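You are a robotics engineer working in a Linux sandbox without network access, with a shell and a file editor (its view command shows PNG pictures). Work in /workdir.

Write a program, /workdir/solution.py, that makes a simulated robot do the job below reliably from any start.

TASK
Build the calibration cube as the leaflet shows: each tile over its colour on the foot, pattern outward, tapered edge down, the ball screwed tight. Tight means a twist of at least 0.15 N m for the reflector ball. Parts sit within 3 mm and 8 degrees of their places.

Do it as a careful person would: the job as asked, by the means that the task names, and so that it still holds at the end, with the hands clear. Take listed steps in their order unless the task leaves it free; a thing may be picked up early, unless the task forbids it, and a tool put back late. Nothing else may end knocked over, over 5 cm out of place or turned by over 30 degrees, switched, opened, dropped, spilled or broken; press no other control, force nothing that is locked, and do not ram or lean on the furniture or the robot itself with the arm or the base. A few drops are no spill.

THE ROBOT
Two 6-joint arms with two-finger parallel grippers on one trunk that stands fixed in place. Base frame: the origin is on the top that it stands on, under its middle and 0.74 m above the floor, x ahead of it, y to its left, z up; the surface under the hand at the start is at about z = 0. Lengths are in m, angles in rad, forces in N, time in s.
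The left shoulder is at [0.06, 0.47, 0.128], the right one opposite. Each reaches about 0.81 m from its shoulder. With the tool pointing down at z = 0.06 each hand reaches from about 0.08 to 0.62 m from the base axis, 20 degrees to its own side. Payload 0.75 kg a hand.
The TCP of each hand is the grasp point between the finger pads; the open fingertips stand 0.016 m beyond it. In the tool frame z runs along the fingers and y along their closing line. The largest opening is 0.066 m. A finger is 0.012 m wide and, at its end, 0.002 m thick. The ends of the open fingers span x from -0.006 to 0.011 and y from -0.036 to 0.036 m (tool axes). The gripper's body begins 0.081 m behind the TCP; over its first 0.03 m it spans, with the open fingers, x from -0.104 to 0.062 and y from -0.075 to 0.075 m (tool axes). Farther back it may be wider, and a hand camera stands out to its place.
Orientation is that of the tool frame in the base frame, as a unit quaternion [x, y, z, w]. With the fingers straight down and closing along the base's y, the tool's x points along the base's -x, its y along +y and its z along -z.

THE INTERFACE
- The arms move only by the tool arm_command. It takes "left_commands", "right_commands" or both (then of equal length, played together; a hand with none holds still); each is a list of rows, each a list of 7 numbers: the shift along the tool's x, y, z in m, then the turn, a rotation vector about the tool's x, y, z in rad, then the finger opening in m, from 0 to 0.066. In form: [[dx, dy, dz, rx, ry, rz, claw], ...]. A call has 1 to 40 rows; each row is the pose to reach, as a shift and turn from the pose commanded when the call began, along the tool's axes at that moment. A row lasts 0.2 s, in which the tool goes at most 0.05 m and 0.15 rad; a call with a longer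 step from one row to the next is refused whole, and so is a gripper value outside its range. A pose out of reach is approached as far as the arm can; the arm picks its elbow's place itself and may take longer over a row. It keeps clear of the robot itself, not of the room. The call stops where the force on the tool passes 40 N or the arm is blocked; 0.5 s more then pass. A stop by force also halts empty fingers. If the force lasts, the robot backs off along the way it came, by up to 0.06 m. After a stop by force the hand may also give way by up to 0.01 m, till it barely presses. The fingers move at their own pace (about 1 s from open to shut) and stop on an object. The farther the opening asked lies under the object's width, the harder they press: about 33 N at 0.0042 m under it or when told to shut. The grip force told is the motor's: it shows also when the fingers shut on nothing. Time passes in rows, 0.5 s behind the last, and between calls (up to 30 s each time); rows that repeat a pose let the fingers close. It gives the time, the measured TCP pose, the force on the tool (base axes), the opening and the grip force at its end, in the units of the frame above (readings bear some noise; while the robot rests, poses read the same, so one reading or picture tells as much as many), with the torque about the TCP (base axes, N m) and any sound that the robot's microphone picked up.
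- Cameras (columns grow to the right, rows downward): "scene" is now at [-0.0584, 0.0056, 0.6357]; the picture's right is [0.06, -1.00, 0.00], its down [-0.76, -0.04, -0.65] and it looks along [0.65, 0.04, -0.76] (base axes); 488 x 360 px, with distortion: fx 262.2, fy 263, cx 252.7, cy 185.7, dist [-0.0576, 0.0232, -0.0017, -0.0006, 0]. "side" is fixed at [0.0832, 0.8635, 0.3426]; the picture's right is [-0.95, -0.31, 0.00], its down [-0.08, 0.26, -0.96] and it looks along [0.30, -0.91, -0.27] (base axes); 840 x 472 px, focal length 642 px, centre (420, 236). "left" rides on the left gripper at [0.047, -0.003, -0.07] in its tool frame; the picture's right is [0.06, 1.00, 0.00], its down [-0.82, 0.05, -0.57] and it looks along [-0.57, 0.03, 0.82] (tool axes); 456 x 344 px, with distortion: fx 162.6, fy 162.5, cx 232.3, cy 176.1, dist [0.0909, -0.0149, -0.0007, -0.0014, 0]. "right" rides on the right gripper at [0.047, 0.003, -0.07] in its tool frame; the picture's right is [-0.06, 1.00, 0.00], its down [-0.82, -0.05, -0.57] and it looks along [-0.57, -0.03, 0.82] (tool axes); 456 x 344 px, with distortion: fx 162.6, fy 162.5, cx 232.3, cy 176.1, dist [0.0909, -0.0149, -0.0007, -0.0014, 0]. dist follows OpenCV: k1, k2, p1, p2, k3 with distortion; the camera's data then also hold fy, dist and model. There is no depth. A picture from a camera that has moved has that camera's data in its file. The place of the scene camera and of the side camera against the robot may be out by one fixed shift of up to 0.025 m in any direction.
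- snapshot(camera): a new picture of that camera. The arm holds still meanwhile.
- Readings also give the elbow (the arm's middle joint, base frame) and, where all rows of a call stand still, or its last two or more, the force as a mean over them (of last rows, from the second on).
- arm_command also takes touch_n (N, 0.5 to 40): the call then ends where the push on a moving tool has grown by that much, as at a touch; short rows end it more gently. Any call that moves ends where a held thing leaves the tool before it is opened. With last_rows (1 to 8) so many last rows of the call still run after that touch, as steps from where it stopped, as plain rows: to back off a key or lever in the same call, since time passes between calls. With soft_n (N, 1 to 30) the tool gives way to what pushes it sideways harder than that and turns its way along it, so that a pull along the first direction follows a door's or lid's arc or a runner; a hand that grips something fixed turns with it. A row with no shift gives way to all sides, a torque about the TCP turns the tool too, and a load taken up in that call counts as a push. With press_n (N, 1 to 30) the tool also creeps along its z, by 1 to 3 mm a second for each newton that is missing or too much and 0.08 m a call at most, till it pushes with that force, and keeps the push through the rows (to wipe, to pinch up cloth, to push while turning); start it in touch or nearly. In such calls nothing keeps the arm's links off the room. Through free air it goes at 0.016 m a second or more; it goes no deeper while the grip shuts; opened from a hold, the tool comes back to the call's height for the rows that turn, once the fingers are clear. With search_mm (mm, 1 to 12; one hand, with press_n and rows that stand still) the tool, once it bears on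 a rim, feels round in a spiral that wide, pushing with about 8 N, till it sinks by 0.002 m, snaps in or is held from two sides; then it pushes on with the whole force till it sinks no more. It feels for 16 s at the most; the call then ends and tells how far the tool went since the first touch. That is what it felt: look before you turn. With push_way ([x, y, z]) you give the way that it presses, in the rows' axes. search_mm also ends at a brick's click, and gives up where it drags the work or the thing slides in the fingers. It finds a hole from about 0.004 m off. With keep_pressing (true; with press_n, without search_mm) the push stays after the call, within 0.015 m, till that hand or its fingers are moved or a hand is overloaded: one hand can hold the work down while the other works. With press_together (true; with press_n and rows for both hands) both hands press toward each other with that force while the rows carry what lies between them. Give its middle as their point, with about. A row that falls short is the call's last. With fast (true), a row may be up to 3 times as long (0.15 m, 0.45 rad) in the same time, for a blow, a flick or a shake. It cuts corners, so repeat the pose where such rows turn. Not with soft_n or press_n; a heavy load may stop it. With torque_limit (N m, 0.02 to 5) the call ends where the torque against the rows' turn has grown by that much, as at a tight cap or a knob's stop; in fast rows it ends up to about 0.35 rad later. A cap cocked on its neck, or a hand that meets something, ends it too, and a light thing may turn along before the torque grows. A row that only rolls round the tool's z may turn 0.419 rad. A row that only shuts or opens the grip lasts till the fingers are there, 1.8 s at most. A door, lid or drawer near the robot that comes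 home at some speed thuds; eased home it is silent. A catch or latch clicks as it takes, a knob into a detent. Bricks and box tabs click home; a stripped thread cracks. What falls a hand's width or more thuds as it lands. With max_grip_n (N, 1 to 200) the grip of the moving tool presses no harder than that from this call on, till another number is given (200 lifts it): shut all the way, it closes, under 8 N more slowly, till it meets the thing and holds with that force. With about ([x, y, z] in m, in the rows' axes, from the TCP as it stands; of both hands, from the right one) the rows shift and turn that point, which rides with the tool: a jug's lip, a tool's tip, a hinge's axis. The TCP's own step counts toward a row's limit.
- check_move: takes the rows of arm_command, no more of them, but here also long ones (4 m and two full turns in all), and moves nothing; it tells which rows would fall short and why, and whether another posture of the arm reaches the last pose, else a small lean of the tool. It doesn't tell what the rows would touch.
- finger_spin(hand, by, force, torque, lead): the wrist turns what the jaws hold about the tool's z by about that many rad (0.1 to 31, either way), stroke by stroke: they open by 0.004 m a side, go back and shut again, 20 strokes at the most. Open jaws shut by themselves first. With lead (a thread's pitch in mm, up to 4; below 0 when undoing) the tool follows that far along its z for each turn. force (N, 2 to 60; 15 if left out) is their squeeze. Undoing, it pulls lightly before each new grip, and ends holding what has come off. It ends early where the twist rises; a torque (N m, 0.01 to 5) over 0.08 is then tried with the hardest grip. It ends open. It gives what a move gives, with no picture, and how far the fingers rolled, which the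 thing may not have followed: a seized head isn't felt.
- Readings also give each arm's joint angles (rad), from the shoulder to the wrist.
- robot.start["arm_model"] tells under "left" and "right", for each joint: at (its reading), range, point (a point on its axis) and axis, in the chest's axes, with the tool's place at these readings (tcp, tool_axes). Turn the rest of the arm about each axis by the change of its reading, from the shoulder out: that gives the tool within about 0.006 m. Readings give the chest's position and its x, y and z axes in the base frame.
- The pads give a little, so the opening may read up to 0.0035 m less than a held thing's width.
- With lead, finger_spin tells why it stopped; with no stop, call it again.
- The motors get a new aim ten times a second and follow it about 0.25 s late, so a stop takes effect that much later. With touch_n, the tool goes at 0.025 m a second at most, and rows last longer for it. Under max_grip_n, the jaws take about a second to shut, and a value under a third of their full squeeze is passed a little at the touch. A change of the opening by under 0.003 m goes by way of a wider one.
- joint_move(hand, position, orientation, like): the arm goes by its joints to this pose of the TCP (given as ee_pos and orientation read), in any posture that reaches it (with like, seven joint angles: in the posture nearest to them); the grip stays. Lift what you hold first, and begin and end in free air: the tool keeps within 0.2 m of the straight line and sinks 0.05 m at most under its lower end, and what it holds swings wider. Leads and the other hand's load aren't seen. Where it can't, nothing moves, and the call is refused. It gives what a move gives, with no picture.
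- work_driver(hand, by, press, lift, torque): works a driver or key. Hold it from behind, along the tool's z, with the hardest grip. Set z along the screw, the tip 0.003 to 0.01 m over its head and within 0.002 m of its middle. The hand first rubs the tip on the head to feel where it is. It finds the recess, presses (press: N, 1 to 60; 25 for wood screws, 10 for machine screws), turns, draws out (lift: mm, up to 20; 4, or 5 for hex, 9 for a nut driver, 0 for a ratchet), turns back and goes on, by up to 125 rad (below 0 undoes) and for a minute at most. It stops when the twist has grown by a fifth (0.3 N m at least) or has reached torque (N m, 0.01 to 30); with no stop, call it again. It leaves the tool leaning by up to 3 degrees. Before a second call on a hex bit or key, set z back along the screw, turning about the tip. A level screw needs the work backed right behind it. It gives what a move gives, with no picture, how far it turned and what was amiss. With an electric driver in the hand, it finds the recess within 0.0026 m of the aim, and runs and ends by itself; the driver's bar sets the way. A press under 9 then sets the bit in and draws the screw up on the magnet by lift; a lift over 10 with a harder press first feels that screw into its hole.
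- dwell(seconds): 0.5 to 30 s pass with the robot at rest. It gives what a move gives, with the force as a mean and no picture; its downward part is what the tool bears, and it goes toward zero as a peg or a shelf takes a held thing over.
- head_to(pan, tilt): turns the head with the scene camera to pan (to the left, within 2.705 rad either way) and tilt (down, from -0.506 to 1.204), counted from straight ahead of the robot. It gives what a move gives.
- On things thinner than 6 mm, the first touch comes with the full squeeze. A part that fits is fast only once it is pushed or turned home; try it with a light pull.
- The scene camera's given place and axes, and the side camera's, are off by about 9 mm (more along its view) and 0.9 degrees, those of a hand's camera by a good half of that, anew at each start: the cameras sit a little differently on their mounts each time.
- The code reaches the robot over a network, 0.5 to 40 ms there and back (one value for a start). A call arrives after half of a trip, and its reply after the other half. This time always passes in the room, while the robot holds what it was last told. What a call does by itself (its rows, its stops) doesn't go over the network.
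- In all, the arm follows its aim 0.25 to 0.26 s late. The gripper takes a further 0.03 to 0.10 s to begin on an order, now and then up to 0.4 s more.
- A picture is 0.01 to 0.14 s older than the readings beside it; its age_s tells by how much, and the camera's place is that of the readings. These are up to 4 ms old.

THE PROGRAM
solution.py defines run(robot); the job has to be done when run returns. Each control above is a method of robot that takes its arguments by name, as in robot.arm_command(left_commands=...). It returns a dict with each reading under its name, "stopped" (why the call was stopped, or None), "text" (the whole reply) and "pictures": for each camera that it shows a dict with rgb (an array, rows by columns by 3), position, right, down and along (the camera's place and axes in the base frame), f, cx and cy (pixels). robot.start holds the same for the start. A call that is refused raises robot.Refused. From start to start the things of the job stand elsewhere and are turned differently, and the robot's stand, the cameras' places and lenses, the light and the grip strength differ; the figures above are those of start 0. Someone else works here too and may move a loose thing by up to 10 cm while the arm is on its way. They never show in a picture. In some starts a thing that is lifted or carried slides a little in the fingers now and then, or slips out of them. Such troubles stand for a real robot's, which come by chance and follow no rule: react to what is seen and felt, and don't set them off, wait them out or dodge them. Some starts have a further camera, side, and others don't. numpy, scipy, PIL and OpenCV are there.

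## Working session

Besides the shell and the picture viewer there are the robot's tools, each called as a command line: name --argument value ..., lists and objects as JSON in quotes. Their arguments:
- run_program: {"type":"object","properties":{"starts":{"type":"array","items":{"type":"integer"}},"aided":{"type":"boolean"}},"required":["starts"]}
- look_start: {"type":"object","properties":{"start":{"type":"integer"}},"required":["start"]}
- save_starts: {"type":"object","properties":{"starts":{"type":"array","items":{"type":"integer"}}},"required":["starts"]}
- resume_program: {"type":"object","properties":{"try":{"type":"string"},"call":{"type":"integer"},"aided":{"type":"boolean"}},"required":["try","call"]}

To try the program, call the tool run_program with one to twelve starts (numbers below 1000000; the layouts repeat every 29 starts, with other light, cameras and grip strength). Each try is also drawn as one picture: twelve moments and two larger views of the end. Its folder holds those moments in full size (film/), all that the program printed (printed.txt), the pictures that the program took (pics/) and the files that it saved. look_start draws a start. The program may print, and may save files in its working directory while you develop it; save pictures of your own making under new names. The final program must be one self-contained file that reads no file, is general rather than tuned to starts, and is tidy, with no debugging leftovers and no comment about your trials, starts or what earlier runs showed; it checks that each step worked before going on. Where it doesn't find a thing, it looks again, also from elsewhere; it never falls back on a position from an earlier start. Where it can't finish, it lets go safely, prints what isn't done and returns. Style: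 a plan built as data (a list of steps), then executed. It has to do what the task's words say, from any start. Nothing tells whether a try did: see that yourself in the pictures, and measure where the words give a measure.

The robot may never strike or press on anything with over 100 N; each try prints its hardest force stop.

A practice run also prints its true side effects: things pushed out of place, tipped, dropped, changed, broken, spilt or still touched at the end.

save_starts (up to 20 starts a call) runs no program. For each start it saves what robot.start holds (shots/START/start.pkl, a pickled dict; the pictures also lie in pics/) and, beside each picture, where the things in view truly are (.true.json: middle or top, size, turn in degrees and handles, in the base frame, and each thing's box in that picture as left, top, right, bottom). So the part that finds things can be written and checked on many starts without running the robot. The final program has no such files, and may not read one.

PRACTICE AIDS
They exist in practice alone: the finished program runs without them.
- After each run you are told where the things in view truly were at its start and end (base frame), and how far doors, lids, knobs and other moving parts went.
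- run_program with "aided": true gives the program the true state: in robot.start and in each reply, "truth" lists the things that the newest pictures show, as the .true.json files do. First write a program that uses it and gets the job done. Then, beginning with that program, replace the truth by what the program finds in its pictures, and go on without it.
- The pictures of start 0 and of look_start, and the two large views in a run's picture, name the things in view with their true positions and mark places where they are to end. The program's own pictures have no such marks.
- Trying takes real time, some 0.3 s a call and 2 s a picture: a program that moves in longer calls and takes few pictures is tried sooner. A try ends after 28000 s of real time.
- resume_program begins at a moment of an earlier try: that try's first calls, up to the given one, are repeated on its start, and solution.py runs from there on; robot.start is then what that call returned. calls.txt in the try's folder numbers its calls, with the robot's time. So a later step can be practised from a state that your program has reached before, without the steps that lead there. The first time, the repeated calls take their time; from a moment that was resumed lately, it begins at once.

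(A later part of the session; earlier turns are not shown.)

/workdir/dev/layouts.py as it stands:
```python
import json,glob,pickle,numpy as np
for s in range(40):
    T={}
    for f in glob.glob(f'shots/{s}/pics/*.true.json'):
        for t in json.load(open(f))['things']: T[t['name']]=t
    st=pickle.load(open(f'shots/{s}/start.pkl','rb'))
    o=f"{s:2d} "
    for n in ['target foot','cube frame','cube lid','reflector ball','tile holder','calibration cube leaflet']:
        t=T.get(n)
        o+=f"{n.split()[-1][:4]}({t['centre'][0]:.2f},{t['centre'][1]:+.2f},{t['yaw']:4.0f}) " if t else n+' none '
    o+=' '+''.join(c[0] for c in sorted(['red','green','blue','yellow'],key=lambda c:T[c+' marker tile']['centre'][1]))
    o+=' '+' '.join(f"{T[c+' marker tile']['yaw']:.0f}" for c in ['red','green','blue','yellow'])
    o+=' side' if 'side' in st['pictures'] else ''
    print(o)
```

```bash
cd /workdir; cut -c1-200 runs/020_start4/log.txt | grep -v TRUTH; cut -c1-200 runs/020_start6/log.txt | grep -v TRUTH; python3 dev/layouts.py 2>/dev/null | head -40
```

```text
[   2     9] mid [ 331.1 -106.2  246.8 -113.6  110.2   18.7]
[  25   100] [1.3 1.3 2. ] (0,) align 0.82 z -0.2 1.4 | down 1.65 z 2.3 1.1 lag [ 0.4  0.1 -6.2 -0.7  0.4  0.1] sd [1.1 1.1 3.2 2.3 3.9 3. ]
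[  48   196] [1.3 1.3 2. ] (0.014,) align 0.88 z -0.3 1.3 | down 0.67 z 0.1 1.0 lag [ 0.1  0.5 -0.8 -0.2 -0.3  0.7] sd [0.8 1.5 3.6 2.1 3.  4.8]
[  71   284] [1.3 2.2 2. ] (0,) align 0.82 z 0.2 1.1 | down 1.1 z 1.4 0.9 lag [-1.  -0.9 -2.4  0.2 -1.1 -0.8] sd [1.4 1.2 3.4 2.7 2.7 2.1]
[  94   379] [1.3 2.2 2. ] (0.014,) align 0.72 z -0.3 1.1 | down 0.44 z -0.3 0.6 lag [-0.5 -0.9  2.5  0.5 -2.7 -0.4] sd [0.7 0.8 1.1 1.2 1.5 1.6]
[ 117   467] [1.8 2.8 3. ] (0,) align 0.77 z -0.2 1.7 | down 0.95 z 2.0 1.1 lag [ 0.2 -1.3 -3.7 -0.6 -0.3 -0.4] sd [1.1 1.6 2.  2.1 1.9 4.4]
[ 140   563] [0 0 2] (0.014,) align 0.55 z 0.9 1.1 | down 0.62 z 0.7 1.1 lag [ 0.5 -1.6  0.1 -0.6 -0.5  0.3] sd [0.9 1.8 1.8 2.2 2.  2.9]
[ 163   632] [1.3 0.  3. ] (0.014, 8, 2) align 1.02 z 0.2 1.0 | down 1.18 z 1.9 1.0 lag [-0.2 -0.6 -4.6 -0.9  1.6  0. ] sd [1.4 1.3 2.7 2.  1.3 1.9]
[ 163   632] far [ 266.5   44.3  230.4 -117.5  109.3   25.4]
[ 186   722] [1.3 1.3 2. ] (0,) align 1.07 z 0.6 2.1 | down 1.01 z -1.6 2.0 lag [-0.1  3.5 -0.9  0.7  0.4  1.2] sd [1.  1.4 4.  1.1 3.2 1.5]
[ 209   818] [1.3 1.3 2. ] (0.014,) align 0.86 z 0.2 1.9 | down 0.9 z -2.1 0.6 lag [ 0.1  2.7  1.9 -0.5 -2.1  0.6] sd [0.9 2.  3.8 2.2 4.3 2.9]
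[ 232   906] [1.3 2.2 2. ] (0,) align 0.93 z 1.0 2.6 | down 0.97 z -0.9 1.3 lag [ 0.4  3.5 -2.6  0.2 -0.5  0.6] sd [0.5 2.2 3.3 1.1 2.6 2.5]
[ 255  1002] [1.3 2.2 2. ] (0.014,) align 0.79 z 0.9 1.8 | down 0.74 z -1.9 2.2 lag [-0.2  2.8  0.6  0.2  1.1 -0. ] sd [0.5 1.2 6.9 1.6 4.6 1. ]
[ 278  1090] [1.8 2.8 3. ] (0,) align 0.99 z 0.9 2.2 | down 0.83 z -1.8 1.8 lag [-1.1  3.3  0.3  1.2 -1.9 -1.6] sd [0.8 3.2 2.7 1.6 3.1 1.8]
[ 301  1186] [0 0 2] (0.014,) align 0.58 z -0.2 1.4 | down 0.65 z -2.2 2.2 lag [ 0.5  5.1 -1.8 -0.6  0.3  0.4] sd [0.7 1.7 4.4 1.9 4.2 2.2]
[ 324  1255] [1.3 0.  3. ] (0.014, 8, 2) align 1.25 z -0.1 2.2 | down 0.64 z -2.3 2.4 lag [ 0.8  5.5 -2.7 -1.6  2.   1.3] sd [0.9 3.  6.6 1.2 5.6 2.8]
[   2     8] mid [ 330.8 -105.8  246.7 -113.6  110.2   18.7]
[  25    98] [1.3 1.3 2. ] (0,) align 0.82 z -0.4 1.4 | down 1.04 z 1.4 0.8 lag [-0.9 -0.5 -2.8  2.  -0.6 -1.4] sd [1.4 1.4 2.  2.3 1.6 3.5]
[  48   194] [1.3 1.3 2. ] (0.014,) align 0.61 z 0.3 0.9 | down 0.66 z 0.4 0.8 lag [-0.  -0.5 -0.6  0.6  0.8 -0. ] sd [1.3 1.9 2.6 1.5 2.7 2.4]
[  71   281] [1.3 2.2 2. ] (0,) align 0.74 z -0.1 1.5 | down 0.75 z 0.6 0.7 lag [ 0.1 -0.5 -0.3  1.2 -1.7 -1.5] sd [1.2 1.4 2.3 1.8 2.8 2.4]
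[  94   377] [1.3 2.2 2. ] (0.014,) align 0.61 z -0.1 0.7 | down 0.76 z 0.6 0.5 lag [ 0.   0.3 -2.3  1.1  1.7 -0.9] sd [0.5 1.2 2.9 3.1 2.3 3.5]
[ 117   464] [1.8 2.8 3. ] (0,) align 0.71 z -0.1 1.6 | down 1.17 z 0.9 1.3 lag [-0.2 -0.1 -1.9  1.4 -1.1 -2.5] sd [1.  2.1 3.9 2.5 3.8 3.2]
[ 140   560] [0 0 2] (0.014,) align 0.55 z 1.0 2.0 | down 0.75 z 0.8 1.2 lag [ 0.3 -2.6  1.  -0.6 -0.5  0.6] sd [1.2 2.3 3.  2.6 3.8 3.3]
[ 163   629] [1.3 0.  3. ] (0.014, 8, 2) align 0.78 z 0.4 1.1 | down 0.99 z 0.4 0.8 lag [ 0.6 -0.7 -0.1 -0.6 -0.2  0.5] sd [1.1 0.6 1.3 1.6 3.6 2.6]
[ 163   629] far [ 266.2   44.6  230.3 -117.4  109.3   25.4]
[ 186   718] [1.3 1.3 2. ] (0,) align 0.97 z 0.8 2.0 | down 0.91 z -1.5 2.5 lag [ 0.3  1.1  2.4 -1.6 -2.2 -0.1] sd [1.  2.5 5.3 1.7 5.3 2.8]
[ 209   813] [1.3 1.3 2. ] (0.014,) align 1.12 z -0.1 1.6 | down 1.08 z -1.6 1.4 lag [ 0.5  2.4  0.2  0.1  1.5 -1. ] sd [1.2 1.5 2.5 1.6 1.2 1.9]
[ 232   901] [1.3 2.2 2. ] (0,) align 0.92 z 0.6 1.7 | down 1.39 z 0.1 0.9 lag [-0.1  3.6 -5.9 -1.2  0.6  0.6] sd [0.4 3.4 6.  1.3 4.4 1.9]
[ 255   996] [1.3 2.2 2. ] (0.014,) align 0.71 z 1.0 2.1 | down 0.62 z -0.6 0.7 lag [ 0.3  1.9 -2.1 -0.7  2.9  0.8] sd [1.3 1.7 2.4 1.8 2.9 3.4]
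[ 278  1084] [1.8 2.8 3. ] (0,) align 0.91 z 0.7 2.2 | down 1.19 z -0.7 1.8 lag [-0.2  3.6 -3.3  0.6 -1.1 -2. ] sd [0.8 3.5 2.9 1.1 2.7 1.4]
[ 301  1179] [0 0 2] (0.014,) align 0.73 z 0.6 1.6 | down 0.51 z -1.3 1.4 lag [-0.8  3.2 -1.4  1.8  1.1 -1.8] sd [1.3 1.6 3.2 2.5 3.4 3.1]
[ 324  1248] [1.3 0.  3. ] (0.014, 8, 2) align 0.98 z 0.5 2.8 | down 1.09 z -1.6 1.8 lag [ 0.1  2.1  0.7  0.7  1.7 -1.7] sd [1.5 2.5 5.5 1.2 2.6 3.1]
 0 foot(0.29,+0.08, -90) fram(0.41,+0.25, 109) lid(0.19,+0.25, 110) ball(0.29,+0.40, 178) hold(0.25,-0.21,-118) leaf(0.53,-0.04, -97)  bryg -118 -118 -118 -118 side
 1 foot(0.24,-0.07, -90) fram(0.34,+0.17, 143) lid(0.22,+0.30, -93) ball(0.16,+0.12,  57) hold(0.23,-0.34, -75) leaf(0.50,-0.13, -90)  bryg -75 -75 -75 -75 side
 2 foot(0.24,-0.02, -90) fram(0.20,+0.13,-122) lid(0.31,+0.21,-124) ball(0.06,+0.21,-106) hold(0.20,-0.28, -71) leaf(0.49,-0.15, -90)  bryg -71 -71 -71 -71 side
 3 foot(0.29,-0.07, -90) fram(0.24,+0.26, -70) lid(0.36,+0.05,   1) ball(0.31,+0.20,-164) hold(0.25,-0.37,-116) leaf(0.55,-0.08, -89)  bryg -116 -116 -116 -116 side
 4 foot(0.34,-0.07, -90) fram(0.30,+0.11,-167) lid(0.17,+0.20, -41) ball(0.36,+0.23, 111) hold(0.30,-0.30, -95) leaf(0.59,+0.02, -91)  bryg -95 -95 -95 -95 side
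 5 foot(0.34,-0.07, -90) fram(0.36,+0.23, 140) lid(0.15,-0.04,  41) ball(0.27,+0.04,  21) hold(0.25,-0.29,-116) leaf(0.54,-0.05, -88)  bryg -116 -116 -116 -116 side
 6 foot(0.29,+0.08, -90) fram(0.32,+0.30, -47) lid(0.36,-0.10, 160) ball(0.22,+0.26,  61) hold(0.22,-0.20, -62) leaf(0.55,+0.08, -89)  bryg -62 -62 -62 -62 side
 7 foot(0.29,-0.02, -90) fram(0.29,+0.18, 178) lid(0.31,-0.15,-104) ball(0.13,+0.23, 134) hold(0.23,-0.29, -93) leaf(0.55,-0.01, -89)  bryg -93 -93 -93 -93 side
 8 foot(0.34,-0.02, -90) fram(0.20,+0.06, 105) lid(0.44,+0.20, 108) ball(0.37,+0.23,-113) hold(0.29,-0.26, -62) leaf(0.56,-0.11,-101)  bryg -62 -62 -62 -62 side
 9 foot(0.24,-0.02, -90) fram(0.18,+0.26,  33) lid(0.22,+0.16,  85) ball(0.10,+0.03, 131) hold(0.25,-0.30, -97) leaf(0.48,-0.07, -95)  bryg -97 -97 -97 -97 side
10 foot(0.29,-0.07, -90) fram(0.24,+0.12,-131) lid(0.20,+0.23,   3) ball(0.35,+0.20, 107) hold(0.21,-0.33, -77) leaf(0.53,-0.11, -98)  bryg -77 -77 -77 -77 side
11 foot(0.29,+0.03, -90) fram(0.24,+0.30, -92) lid(0.27,+0.21,-119) ball(0.35,+0.24, -70) hold(0.21,-0.23, -85) leaf(0.53,+0.13, -89)  bryg -85 -85 -85 -85 side
12 foot(0.34,+0.03, -90) fram(0.39,+0.16, -80) lid(0.37,-0.12, 102) ball(0.29,+0.17, -13) hold(0.26,-0.25, -97) leaf(0.60,+0.05, -90)  bryg -97 -97 -97 -97 side
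13 foot(0.29,-0.02, -90) fram(0.25,+0.10, -19) lid(0.13,-0.01, -32) ball(0.30,+0.22,  62) hold(0.25,-0.27, -99) leaf(0.50,+0.04, -99)  bryg -99 -99 -99 -99 side
14 foot(0.19,+0.03, -90) fram(0.18,+0.24, 171) lid(-0.02,+0.15,-127) ball(0.10,+0.20,  72) hold(0.18,-0.25,-103) leaf(0.43,+0.02, -93)  bryg -103 -103 -103 -103 side
15 foot(0.24,-0.02, -90) fram(0.17,+0.15, -26) lid(0.43,+0.21, 133) ball(0.12,+0.01,  99) hold(0.26,-0.31,-106) leaf(0.46,-0.12, -98)  bryg -106 -106 -106 -106 side
16 foot(0.24,+0.08, -90) fram(0.08,+0.22,  38) lid(0.30,+0.25,-157) ball(0.21,+0.21,-125) hold(0.29,-0.17, -76) leaf(0.48,+0.08, -96)  bryg -76 -76 -76 -76 side
17 foot(0.34,-0.07, -90) fram(0.15,+0.08,  -9) lid(0.29,+0.23, 155) ball(0.36,+0.06,   3) hold(0.26,-0.31,-100) leaf(0.52,+0.04, -90)  bryg -100 -100 -100 -100 side
18 foot(0.29,-0.07, -90) fram(0.27,+0.10,  85) lid(0.37,-0.21,  18) ball(0.30,+0.04,-153) hold(0.24,-0.34, -84) leaf(0.55,-0.09, -91)  bryg -84 -84 -84 -84 side
19 foot(0.29,+0.03, -90) fram(0.27,+0.30,-152) lid(0.14,+0.10,  92) ball(0.15,+0.19,  82) hold(0.24,-0.20, -93) leaf(0.52,+0.01, -89)  bryg -93 -93 -93 -93 side
20 foot(0.34,+0.03, -90) fram(0.32,+0.23, 168) lid(0.14,+0.06,  17) ball(0.40,+0.22, 120) hold(0.43,-0.23, -94) leaf(0.60,+0.02, -89)  bryg -94 -94 -94 -94 side
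21 foot(0.19,-0.02, -90) fram(0.32,+0.22,-170) lid(0.15,+0.20,-173) ball(0.23,+0.09,-163) hold(0.17,-0.24, -62) leaf(0.44,-0.07, -85)  bryg -62 -62 -62 -62 side
22 foot(0.29,+0.03, -90) fram(0.23,+0.18,   7) lid(0.27,+0.29,  21) ball(0.41,+0.18, 174) hold(0.17,-0.22,-121) leaf(0.52,-0.08, -96)  bryg -121 -121 -121 -121 side
23 foot(0.34,-0.07, -90) fram(0.37,+0.13, 142) lid(0.26,-0.21,-138) ball(0.18,-0.02,  33) hold(0.40,-0.36, -80) leaf(0.58,-0.11, -91)  bryg -80 -80 -80 -80 side
24 foot(0.29,-0.02, -90) fram(0.10,-0.04, -96) lid(0.45,+0.24,  97) ball(0.27,+0.09, 135) hold(0.33,-0.24,-112) leaf(0.53,-0.05, -91)  bryg -112 -112 -112 -112 side
25 foot(0.24,+0.03, -90) fram(0.15,+0.19,-176) lid(0.28,+0.41, -15) ball(0.32,+0.13,-171) hold(0.26,-0.27,-108) leaf(0.48,-0.01, -86)  bryg -108 -108 -108 -108 side
26 foot(0.34,+0.03, -90) fram(0.35,+0.26,-129) lid(0.12,+0.07, -68) ball(0.46,-0.04, 148) hold(0.32,-0.26, -75) leaf(0.60,-0.02, -88)  bryg -75 -75 -75 -75 side
27 foot(0.34,+0.03, -90) fram(0.37,+0.32, -97) lid(0.17,+0.02, 146) ball(0.25,+0.19,  39) hold(0.32,-0.26, -95) leaf(0.56,-0.04, -81)  bryg -95 -95 -95 -95 side
28 foot(0.29,+0.08, -90) fram(0.15,+0.07, 143) lid(0.25,+0.24, -54) ball(0.39,+0.37, -78) hold(0.22,-0.20, -79) leaf(0.51,+0.10, -83)  bryg -79 -79 -79 -79 side
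29 foot(0.29,+0.08, -90) fram(0.41,+0.25, 109) lid(0.19,+0.25, 110) ball(0.29,+0.40, 178) hold(0.25,-0.21,-118) leaf(0.53,-0.04, -97)  bryg -118 -118 -118 -118 side
30 foot(0.24,-0.07, -90) fram(0.34,+0.17, 143) lid(0.22,+0.30, -93) ball(0.16,+0.12,  57) hold(0.23,-0.34, -75) leaf(0.50,-0.13, -90)  bryg -75 -75 -75 -75 side
31 foot(0.24,-0.02, -90) fram(0.20,+0.13,-122) lid(0.31,+0.21,-124) ball(0.06,+0.21,-106) hold(0.20,-0.28, -71) leaf(0.49,-0.15, -90)  bryg -71 -71 -71 -71 side
32 foot(0.29,-0.07, -90) fram(0.24,+0.26, -70) lid(0.36,+0.05,   1) ball(0.31,+0.20,-164) hold(0.25,-0.37,-116) leaf(0.55,-0.08, -89)  bryg -116 -116 -116 -116 side
33 foot(0.34,-0.07, -90) fram(0.30,+0.11,-167) lid(0.17,+0.20, -41) ball(0.36,+0.23, 111) hold(0.30,-0.30, -95) leaf(0.59,+0.02, -91)  bryg -95 -95 -95 -95 side
34 foot(0.34,-0.07, -90) fram(0.36,+0.23, 140) lid(0.15,-0.04,  41) ball(0.27,+0.04,  21) hold(0.25,-0.29,-116) leaf(0.54,-0.05, -88)  bryg -116 -116 -116 -116 side
35 foot(0.29,+0.08, -90) fram(0.32,+0.30, -47) lid(0.36,-0.10, 160) ball(0.22,+0.26,  61) hold(0.22,-0.20, -62) leaf(0.55,+0.08, -89)  bryg -62 -62 -62 -62 side
36 foot(0.29,-0.02, -90) fram(0.29,+0.18, 178) lid(0.31,-0.15,-104) ball(0.13,+0.23, 134) hold(0.23,-0.29, -93) leaf(0.55,-0.01, -89)  bryg -93 -93 -93 -93 side
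37 foot(0.34,-0.02, -90) fram(0.20,+0.06, 105) lid(0.44,+0.20, 108) ball(0.37,+0.23,-113) hold(0.29,-0.26, -62) leaf(0.56,-0.11,-101)  bryg -62 -62 -62 -62 side
38 foot(0.24,-0.02, -90) fram(0.18,+0.26,  33) lid(0.22,+0.16,  85) ball(0.10,+0.03, 131) hold(0.25,-0.30, -97) leaf(0.48,-0.07, -95)  bryg -97 -97 -97 -97 side
39 foot(0.29,-0.07, -90) fram(0.24,+0.12,-131) lid(0.20,+0.23,   3) ball(0.35,+0.20, 107) hold(0.21,-0.33, -77) leaf(0.53,-0.11, -98)  bryg -77 -77 -77 -77 side
```

```bash
cd /workdir; cut -c1-170 runs/019_start4/log.txt | sed -n '/===== 4/,$p' | grep -v TRUTH | head -70; tail -12 runs/019_start2/log.txt | cut -c1-170; grep choose runs/019_start*/log.txt | cut -c1-150
```

```text
[ 164   379] ===== 4 slide the yellow tile in
[ 164   379]   choose yellow tile 1.0 right [  1.5  -0.   45.4   0.  170.   -0. ] lean 10
[ 165   387]   travel right [  35.    0.  112.    7.   75. -139.]
[ 166   387]      fit s072 16/21 [ 2.6 -1.7  0.7  0.2 -0.1  0.3]
[ 168   391]      fit s073 42/59 [ 0.4 -0.6 -0.3  0.6  0.2  1.1]
[ 170   395]      fit s074 72/83 [ 0.2 -0.1 -0.2  0.6 -0.   1.6]
[ 171   399]   settle [ 0.5 -0.6 -0.8  0.1  0.1 -0.1]
[ 174   406]   pick yellow tile F [0.2, 0.4, -4.3] Mz 0.01 w 42.4
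[ 175   412]   travel right [ 55.  25.  62.   5.  84. -36.]
[ 176   412]      fit s075 113/115 120/120 114/116 [ 0.3  0.2  1.   0.   0.3 -0.1] [ 0.3  0.1  0.1  0.1 -0.3 -0.7] [ 0.4  0.   2.   0.1 -0.  -0.1]
[ 178   416]      fit s076 116/118 120/120 103/104 [-0.8  0.5  0.2  0.1  0.3 -0.1] [ 0.2  0.   0.3  0.1 -0.2 -0.7] [ 0.   0.  -0.1  0.   0.   0. ]
[ 178   416]   bring 75.0  seen [ 1.1 -0.2 72.3 -0.7 -0.2 -0. ] F [-1.5, -1.5, -1.5] Mz -0.02 w 42.4
[ 180   420]      fit s077 115/117 116/116 138/140 [-1.1  0.3 -0.1  0.1  0.2 -0.1] [ 0.1  0.   0.2  0.  -0.1 -0.6] [ 0. -0. -0. -0.  0.  0.]
[ 180   420]   bring 55.0  seen [ 0.3  1.6 53.  -0.3 -0.1  0.1] F [3.2, 5.0, 1.6] Mz 0.0 w 42.4
[ 182   425]      fit s078 115/118 115/115 177/180 [-0.3  0.   0.3  0.1  0.3 -0.1] [ 0.2  0.1  0.1  0.1 -0.3 -0.6] [ 0.  -0.  -0.  -0.   0.  -0.1]
[ 182   425]   bring 55.0  seen [-1.4 -2.  51.3 -0.6  0.6 -0. ] F [0.4, -0.2, -1.7] Mz -0.01 w 42.4
[ 184   429]      fit s079 115/117 116/116 127/130 [-0.3  0.5  0.1 -0.   0.1  0. ] [ 0.2  0.1 -0.   0.1 -0.2 -0.6] [ 0.   0.  -0.1  0.   0.   0.1]
[ 184   429]   bring 55.0  seen [ 0.4 -1.  54.8 -0.3 -0.  -0.1] F [-1.7, -2.7, -3.3] Mz -0.04 w 42.4
[ 186   433]      fit s080 116/118 114/114 138/141 [-0.4  0.1  0.   0.   0.2  0. ] [ 0.1  0.1 -0.   0.  -0.2 -0.6] [-0.1  0.   0.1  0.  -0.  -0. ]
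[ 186   433]   bring 55.0  seen [-0.3  0.  54.5  0.1 -0.1  0.1] F [0.4, -0.3, -2.5] Mz 0.0 w 42.4
[ 188   438]      fit s081 107/109 116/116 142/147 [-0.3 -0.1 -0.1  0.  -0.   0. ] [ 0.2  0.1  0.   0.1 -0.2 -0.8] [ 0.1 -0.  -0.1 -0.  -0.  -0. ]
[ 188   438]   bring 45.0 guided seen [ 0.  -0.1 47.9  0.1 -0.   0.2] F [1.5, 0.7, -0.4] Mz -0.04 w 42.4
[ 190   442]      fit s082 94/95 107/107 148/155 [ 0.2  0.3  0.1  0.1 -0.  -0.1] [ 0.1  0.   0.1 -0.2 -0.3 -0.8] [-0.   0.   0.  -0.1 -0.  -0.1]
[ 190   442]   bring 37.9 guided seen [ 0.4  0.7 40.6  0.7 -0.1  0.2] F [2.2, 3.4, 2.1] Mz 0.02 w 42.4
[ 192   446]      fit s083 88/90 102/102 154/158 [ 0.3  0.  -0.1 -0.  -0.   0.1] [ 0.2  0.1 -0.1  0.2 -0.2 -1.1] [ 0.  -0.  -0.   0.2  0.   0.1]
[ 192   446]   bring 30.6 guided seen [ 0.3  0.3 36.2  0.1 -0.6  0.2] F [-0.6, -1.5, -0.2] Mz 0.01 w 42.4
[ 194   450]      fit s084 79/80 80/81 150/155 [-0.4  0.2  0.5  0.  -0.  -0.1] [ 0.1  0.  -0.2  0.1 -0.2 -1.1] [ 0.   0.  -0.   0.   0.1  0.1]
[ 194   450]   bring 26.2 guided seen [ 0.1 -0.1 32.   0.2 -0.3  0.2] F [-2.4, -2.3, -0.3] Mz 0.02 w 42.4
[ 196   455]      fit s085 59/60 94/94 153/158 [ 0.   0.1 -0.5  0.   0.2 -0. ] [-0.   0.   0.1  0.1  0.  -1.5] [ 0.1  0.  -0.1 -0.   0.2  0. ]
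[ 196   455]   bring 23.5 guided seen [ 0.5 -0.4 28.   0.2 -0.6  0.7] F [-3.1, -2.1, -1.1] Mz 0.03 w 42.4
[ 200   459]      fit s086 126/129 20/22 176/184 [ 0.1 -0.7 -0.7 -0.   0.   0.2] [ 0.  -0.   0.6  0.1 -0.1 -1.4] [-0.7  0.  -5.4  0.  -0.6 -0.1]
[ 200   459]   TROUBLE in check the yellow tile is not seen in its seat
[ 200   459] recover
[ 202   463] ===== 4 slide the yellow tile in
[ 203   466]   travel right [ 10. -16. 105.   0.  92.  10.]
[ 205   467]      fit s087 54/54 [ 0.2  1.1 -0.1  0.1 -0.   0.1]
[ 205   467]   find_foot True [330.  -69.6   0.    0.    0.    0. ]
[ 205   467]   find yellow tile [337.9  28.4   2.   69.3 -69.3  69.3]
[ 205   467]   choose yellow tile inf None  lean None
[ 205   467] recover
[ 205   467] ===== 4 slide the yellow tile in
[ 205   467]   choose yellow tile inf None  lean None
[ 205   467] recover
[ 205   467] END cpu 80.807475438
[  94   243] recover
[  95   248]       TRUTH red marker tile [0.214, -0.022, 0.218] yaw -86.0 tilt 1
[  95   248] ===== 3 slide the red tile in
[  96   249]       TRUTH red marker tile [0.214, -0.021, 0.168] yaw -86.0 tilt 1
[  96   249]   travel right [  54.   40.   48.   47.  115. -112.]
[  97   249]      fit s036 0/0 124/138 120/122 [-0.5  0.  -0.1  0.2  0.2 -0.2] [ 0.   0.  -0.1 -0.1  0.1  0.2] [ 0.7  0.1 -2.  -2.5 -3.2 -1.9]
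[  97   249]      fit s036 0/0 124/141 120/122 [-0.9  0.2  0.2  0.3  0.5 -0.2] [ 0.   0.  -0.  -0.   0.   0.1] [ 1.1  0.  -2.6 -3.6 -4.4 -2.5]
[  97   249]      fit s036 23/212 96/116 15/43 [-0.8 15.7 -8.6  3.4 -1.  -2.4] [ 0.   0.  -0.1  0.  -0.   2.3] [-0.3  0.2 -0.2 -0.7 -0.1 -0.4]
[  97   249]      fit s036 26/239 97/116 11/38 [ 7.8 13.8 -2.1  3.2 -1.4 -2. ] [ 0.1  0.1  0.1 -0.   0.  -1.1] [-0.3  0.2 -0.2 -0.7 -0.1 -0.4]
[  97   249] recover
[  98   255]       TRUTH red marker tile [0.214, -0.022, 0.218] yaw -87.0 tilt 1
[  98   255] END cpu 52.430836139
runs/019_start2/log.txt:[  20    61]   choose frame 0.2 left [  22.5   -0.    41.4 -179.3    0.    15.7] lean 10
runs/019_start2/log.txt:[  50   143]   choose green tile 1.3 right [  -4.    0.   44. -180.    0.    0.] lean 0
runs/019_start2/log.txt:[  77   200]   choose red tile 18.6 right [ -8.2   0.   45.9   0.  130.   -0. ] lean 50
runs/019_start4/log.txt:[  20    58]   choose frame 1.1 right [  -0.   -25.    42.2 -116.4  116.4   20.5] lean 20
runs/019_start4/log.txt:[  92   237]   choose green tile 2.9 right [  -4.    0.   44. -180.    0.    0.] lean 0
runs/019_start4/log.txt:[ 128   309]   choose red tile 4.6 right [  -4.    0.   44. -180.    0.    0.] lean 0
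runs/019_start4/log.txt:[ 164   379]   choose yellow tile 1.0 right [  1.5  -0.   45.4   0.  170.   -0. ] lean 10
runs/019_start4/log.txt:[ 205   467]   choose yellow tile inf None  lean None
runs/019_start4/log.txt:[ 205   467]   choose yellow tile inf None  lean None
runs/019_start6/log.txt:[  20    59]   choose frame 0.0 left [  20.   -0.   40. -180.    0.    0.] lean 0
runs/019_start6/log.txt:[  51   149]   choose green tile 3.9 right [   3.5   -0.    46.6 -173.9    0.    46.6] lean 30
runs/019_start6/log.txt:[  89   230]   choose green tile inf None  lean None
runs/019_start6/log.txt:[  89   230]   choose green tile inf None  lean None
```

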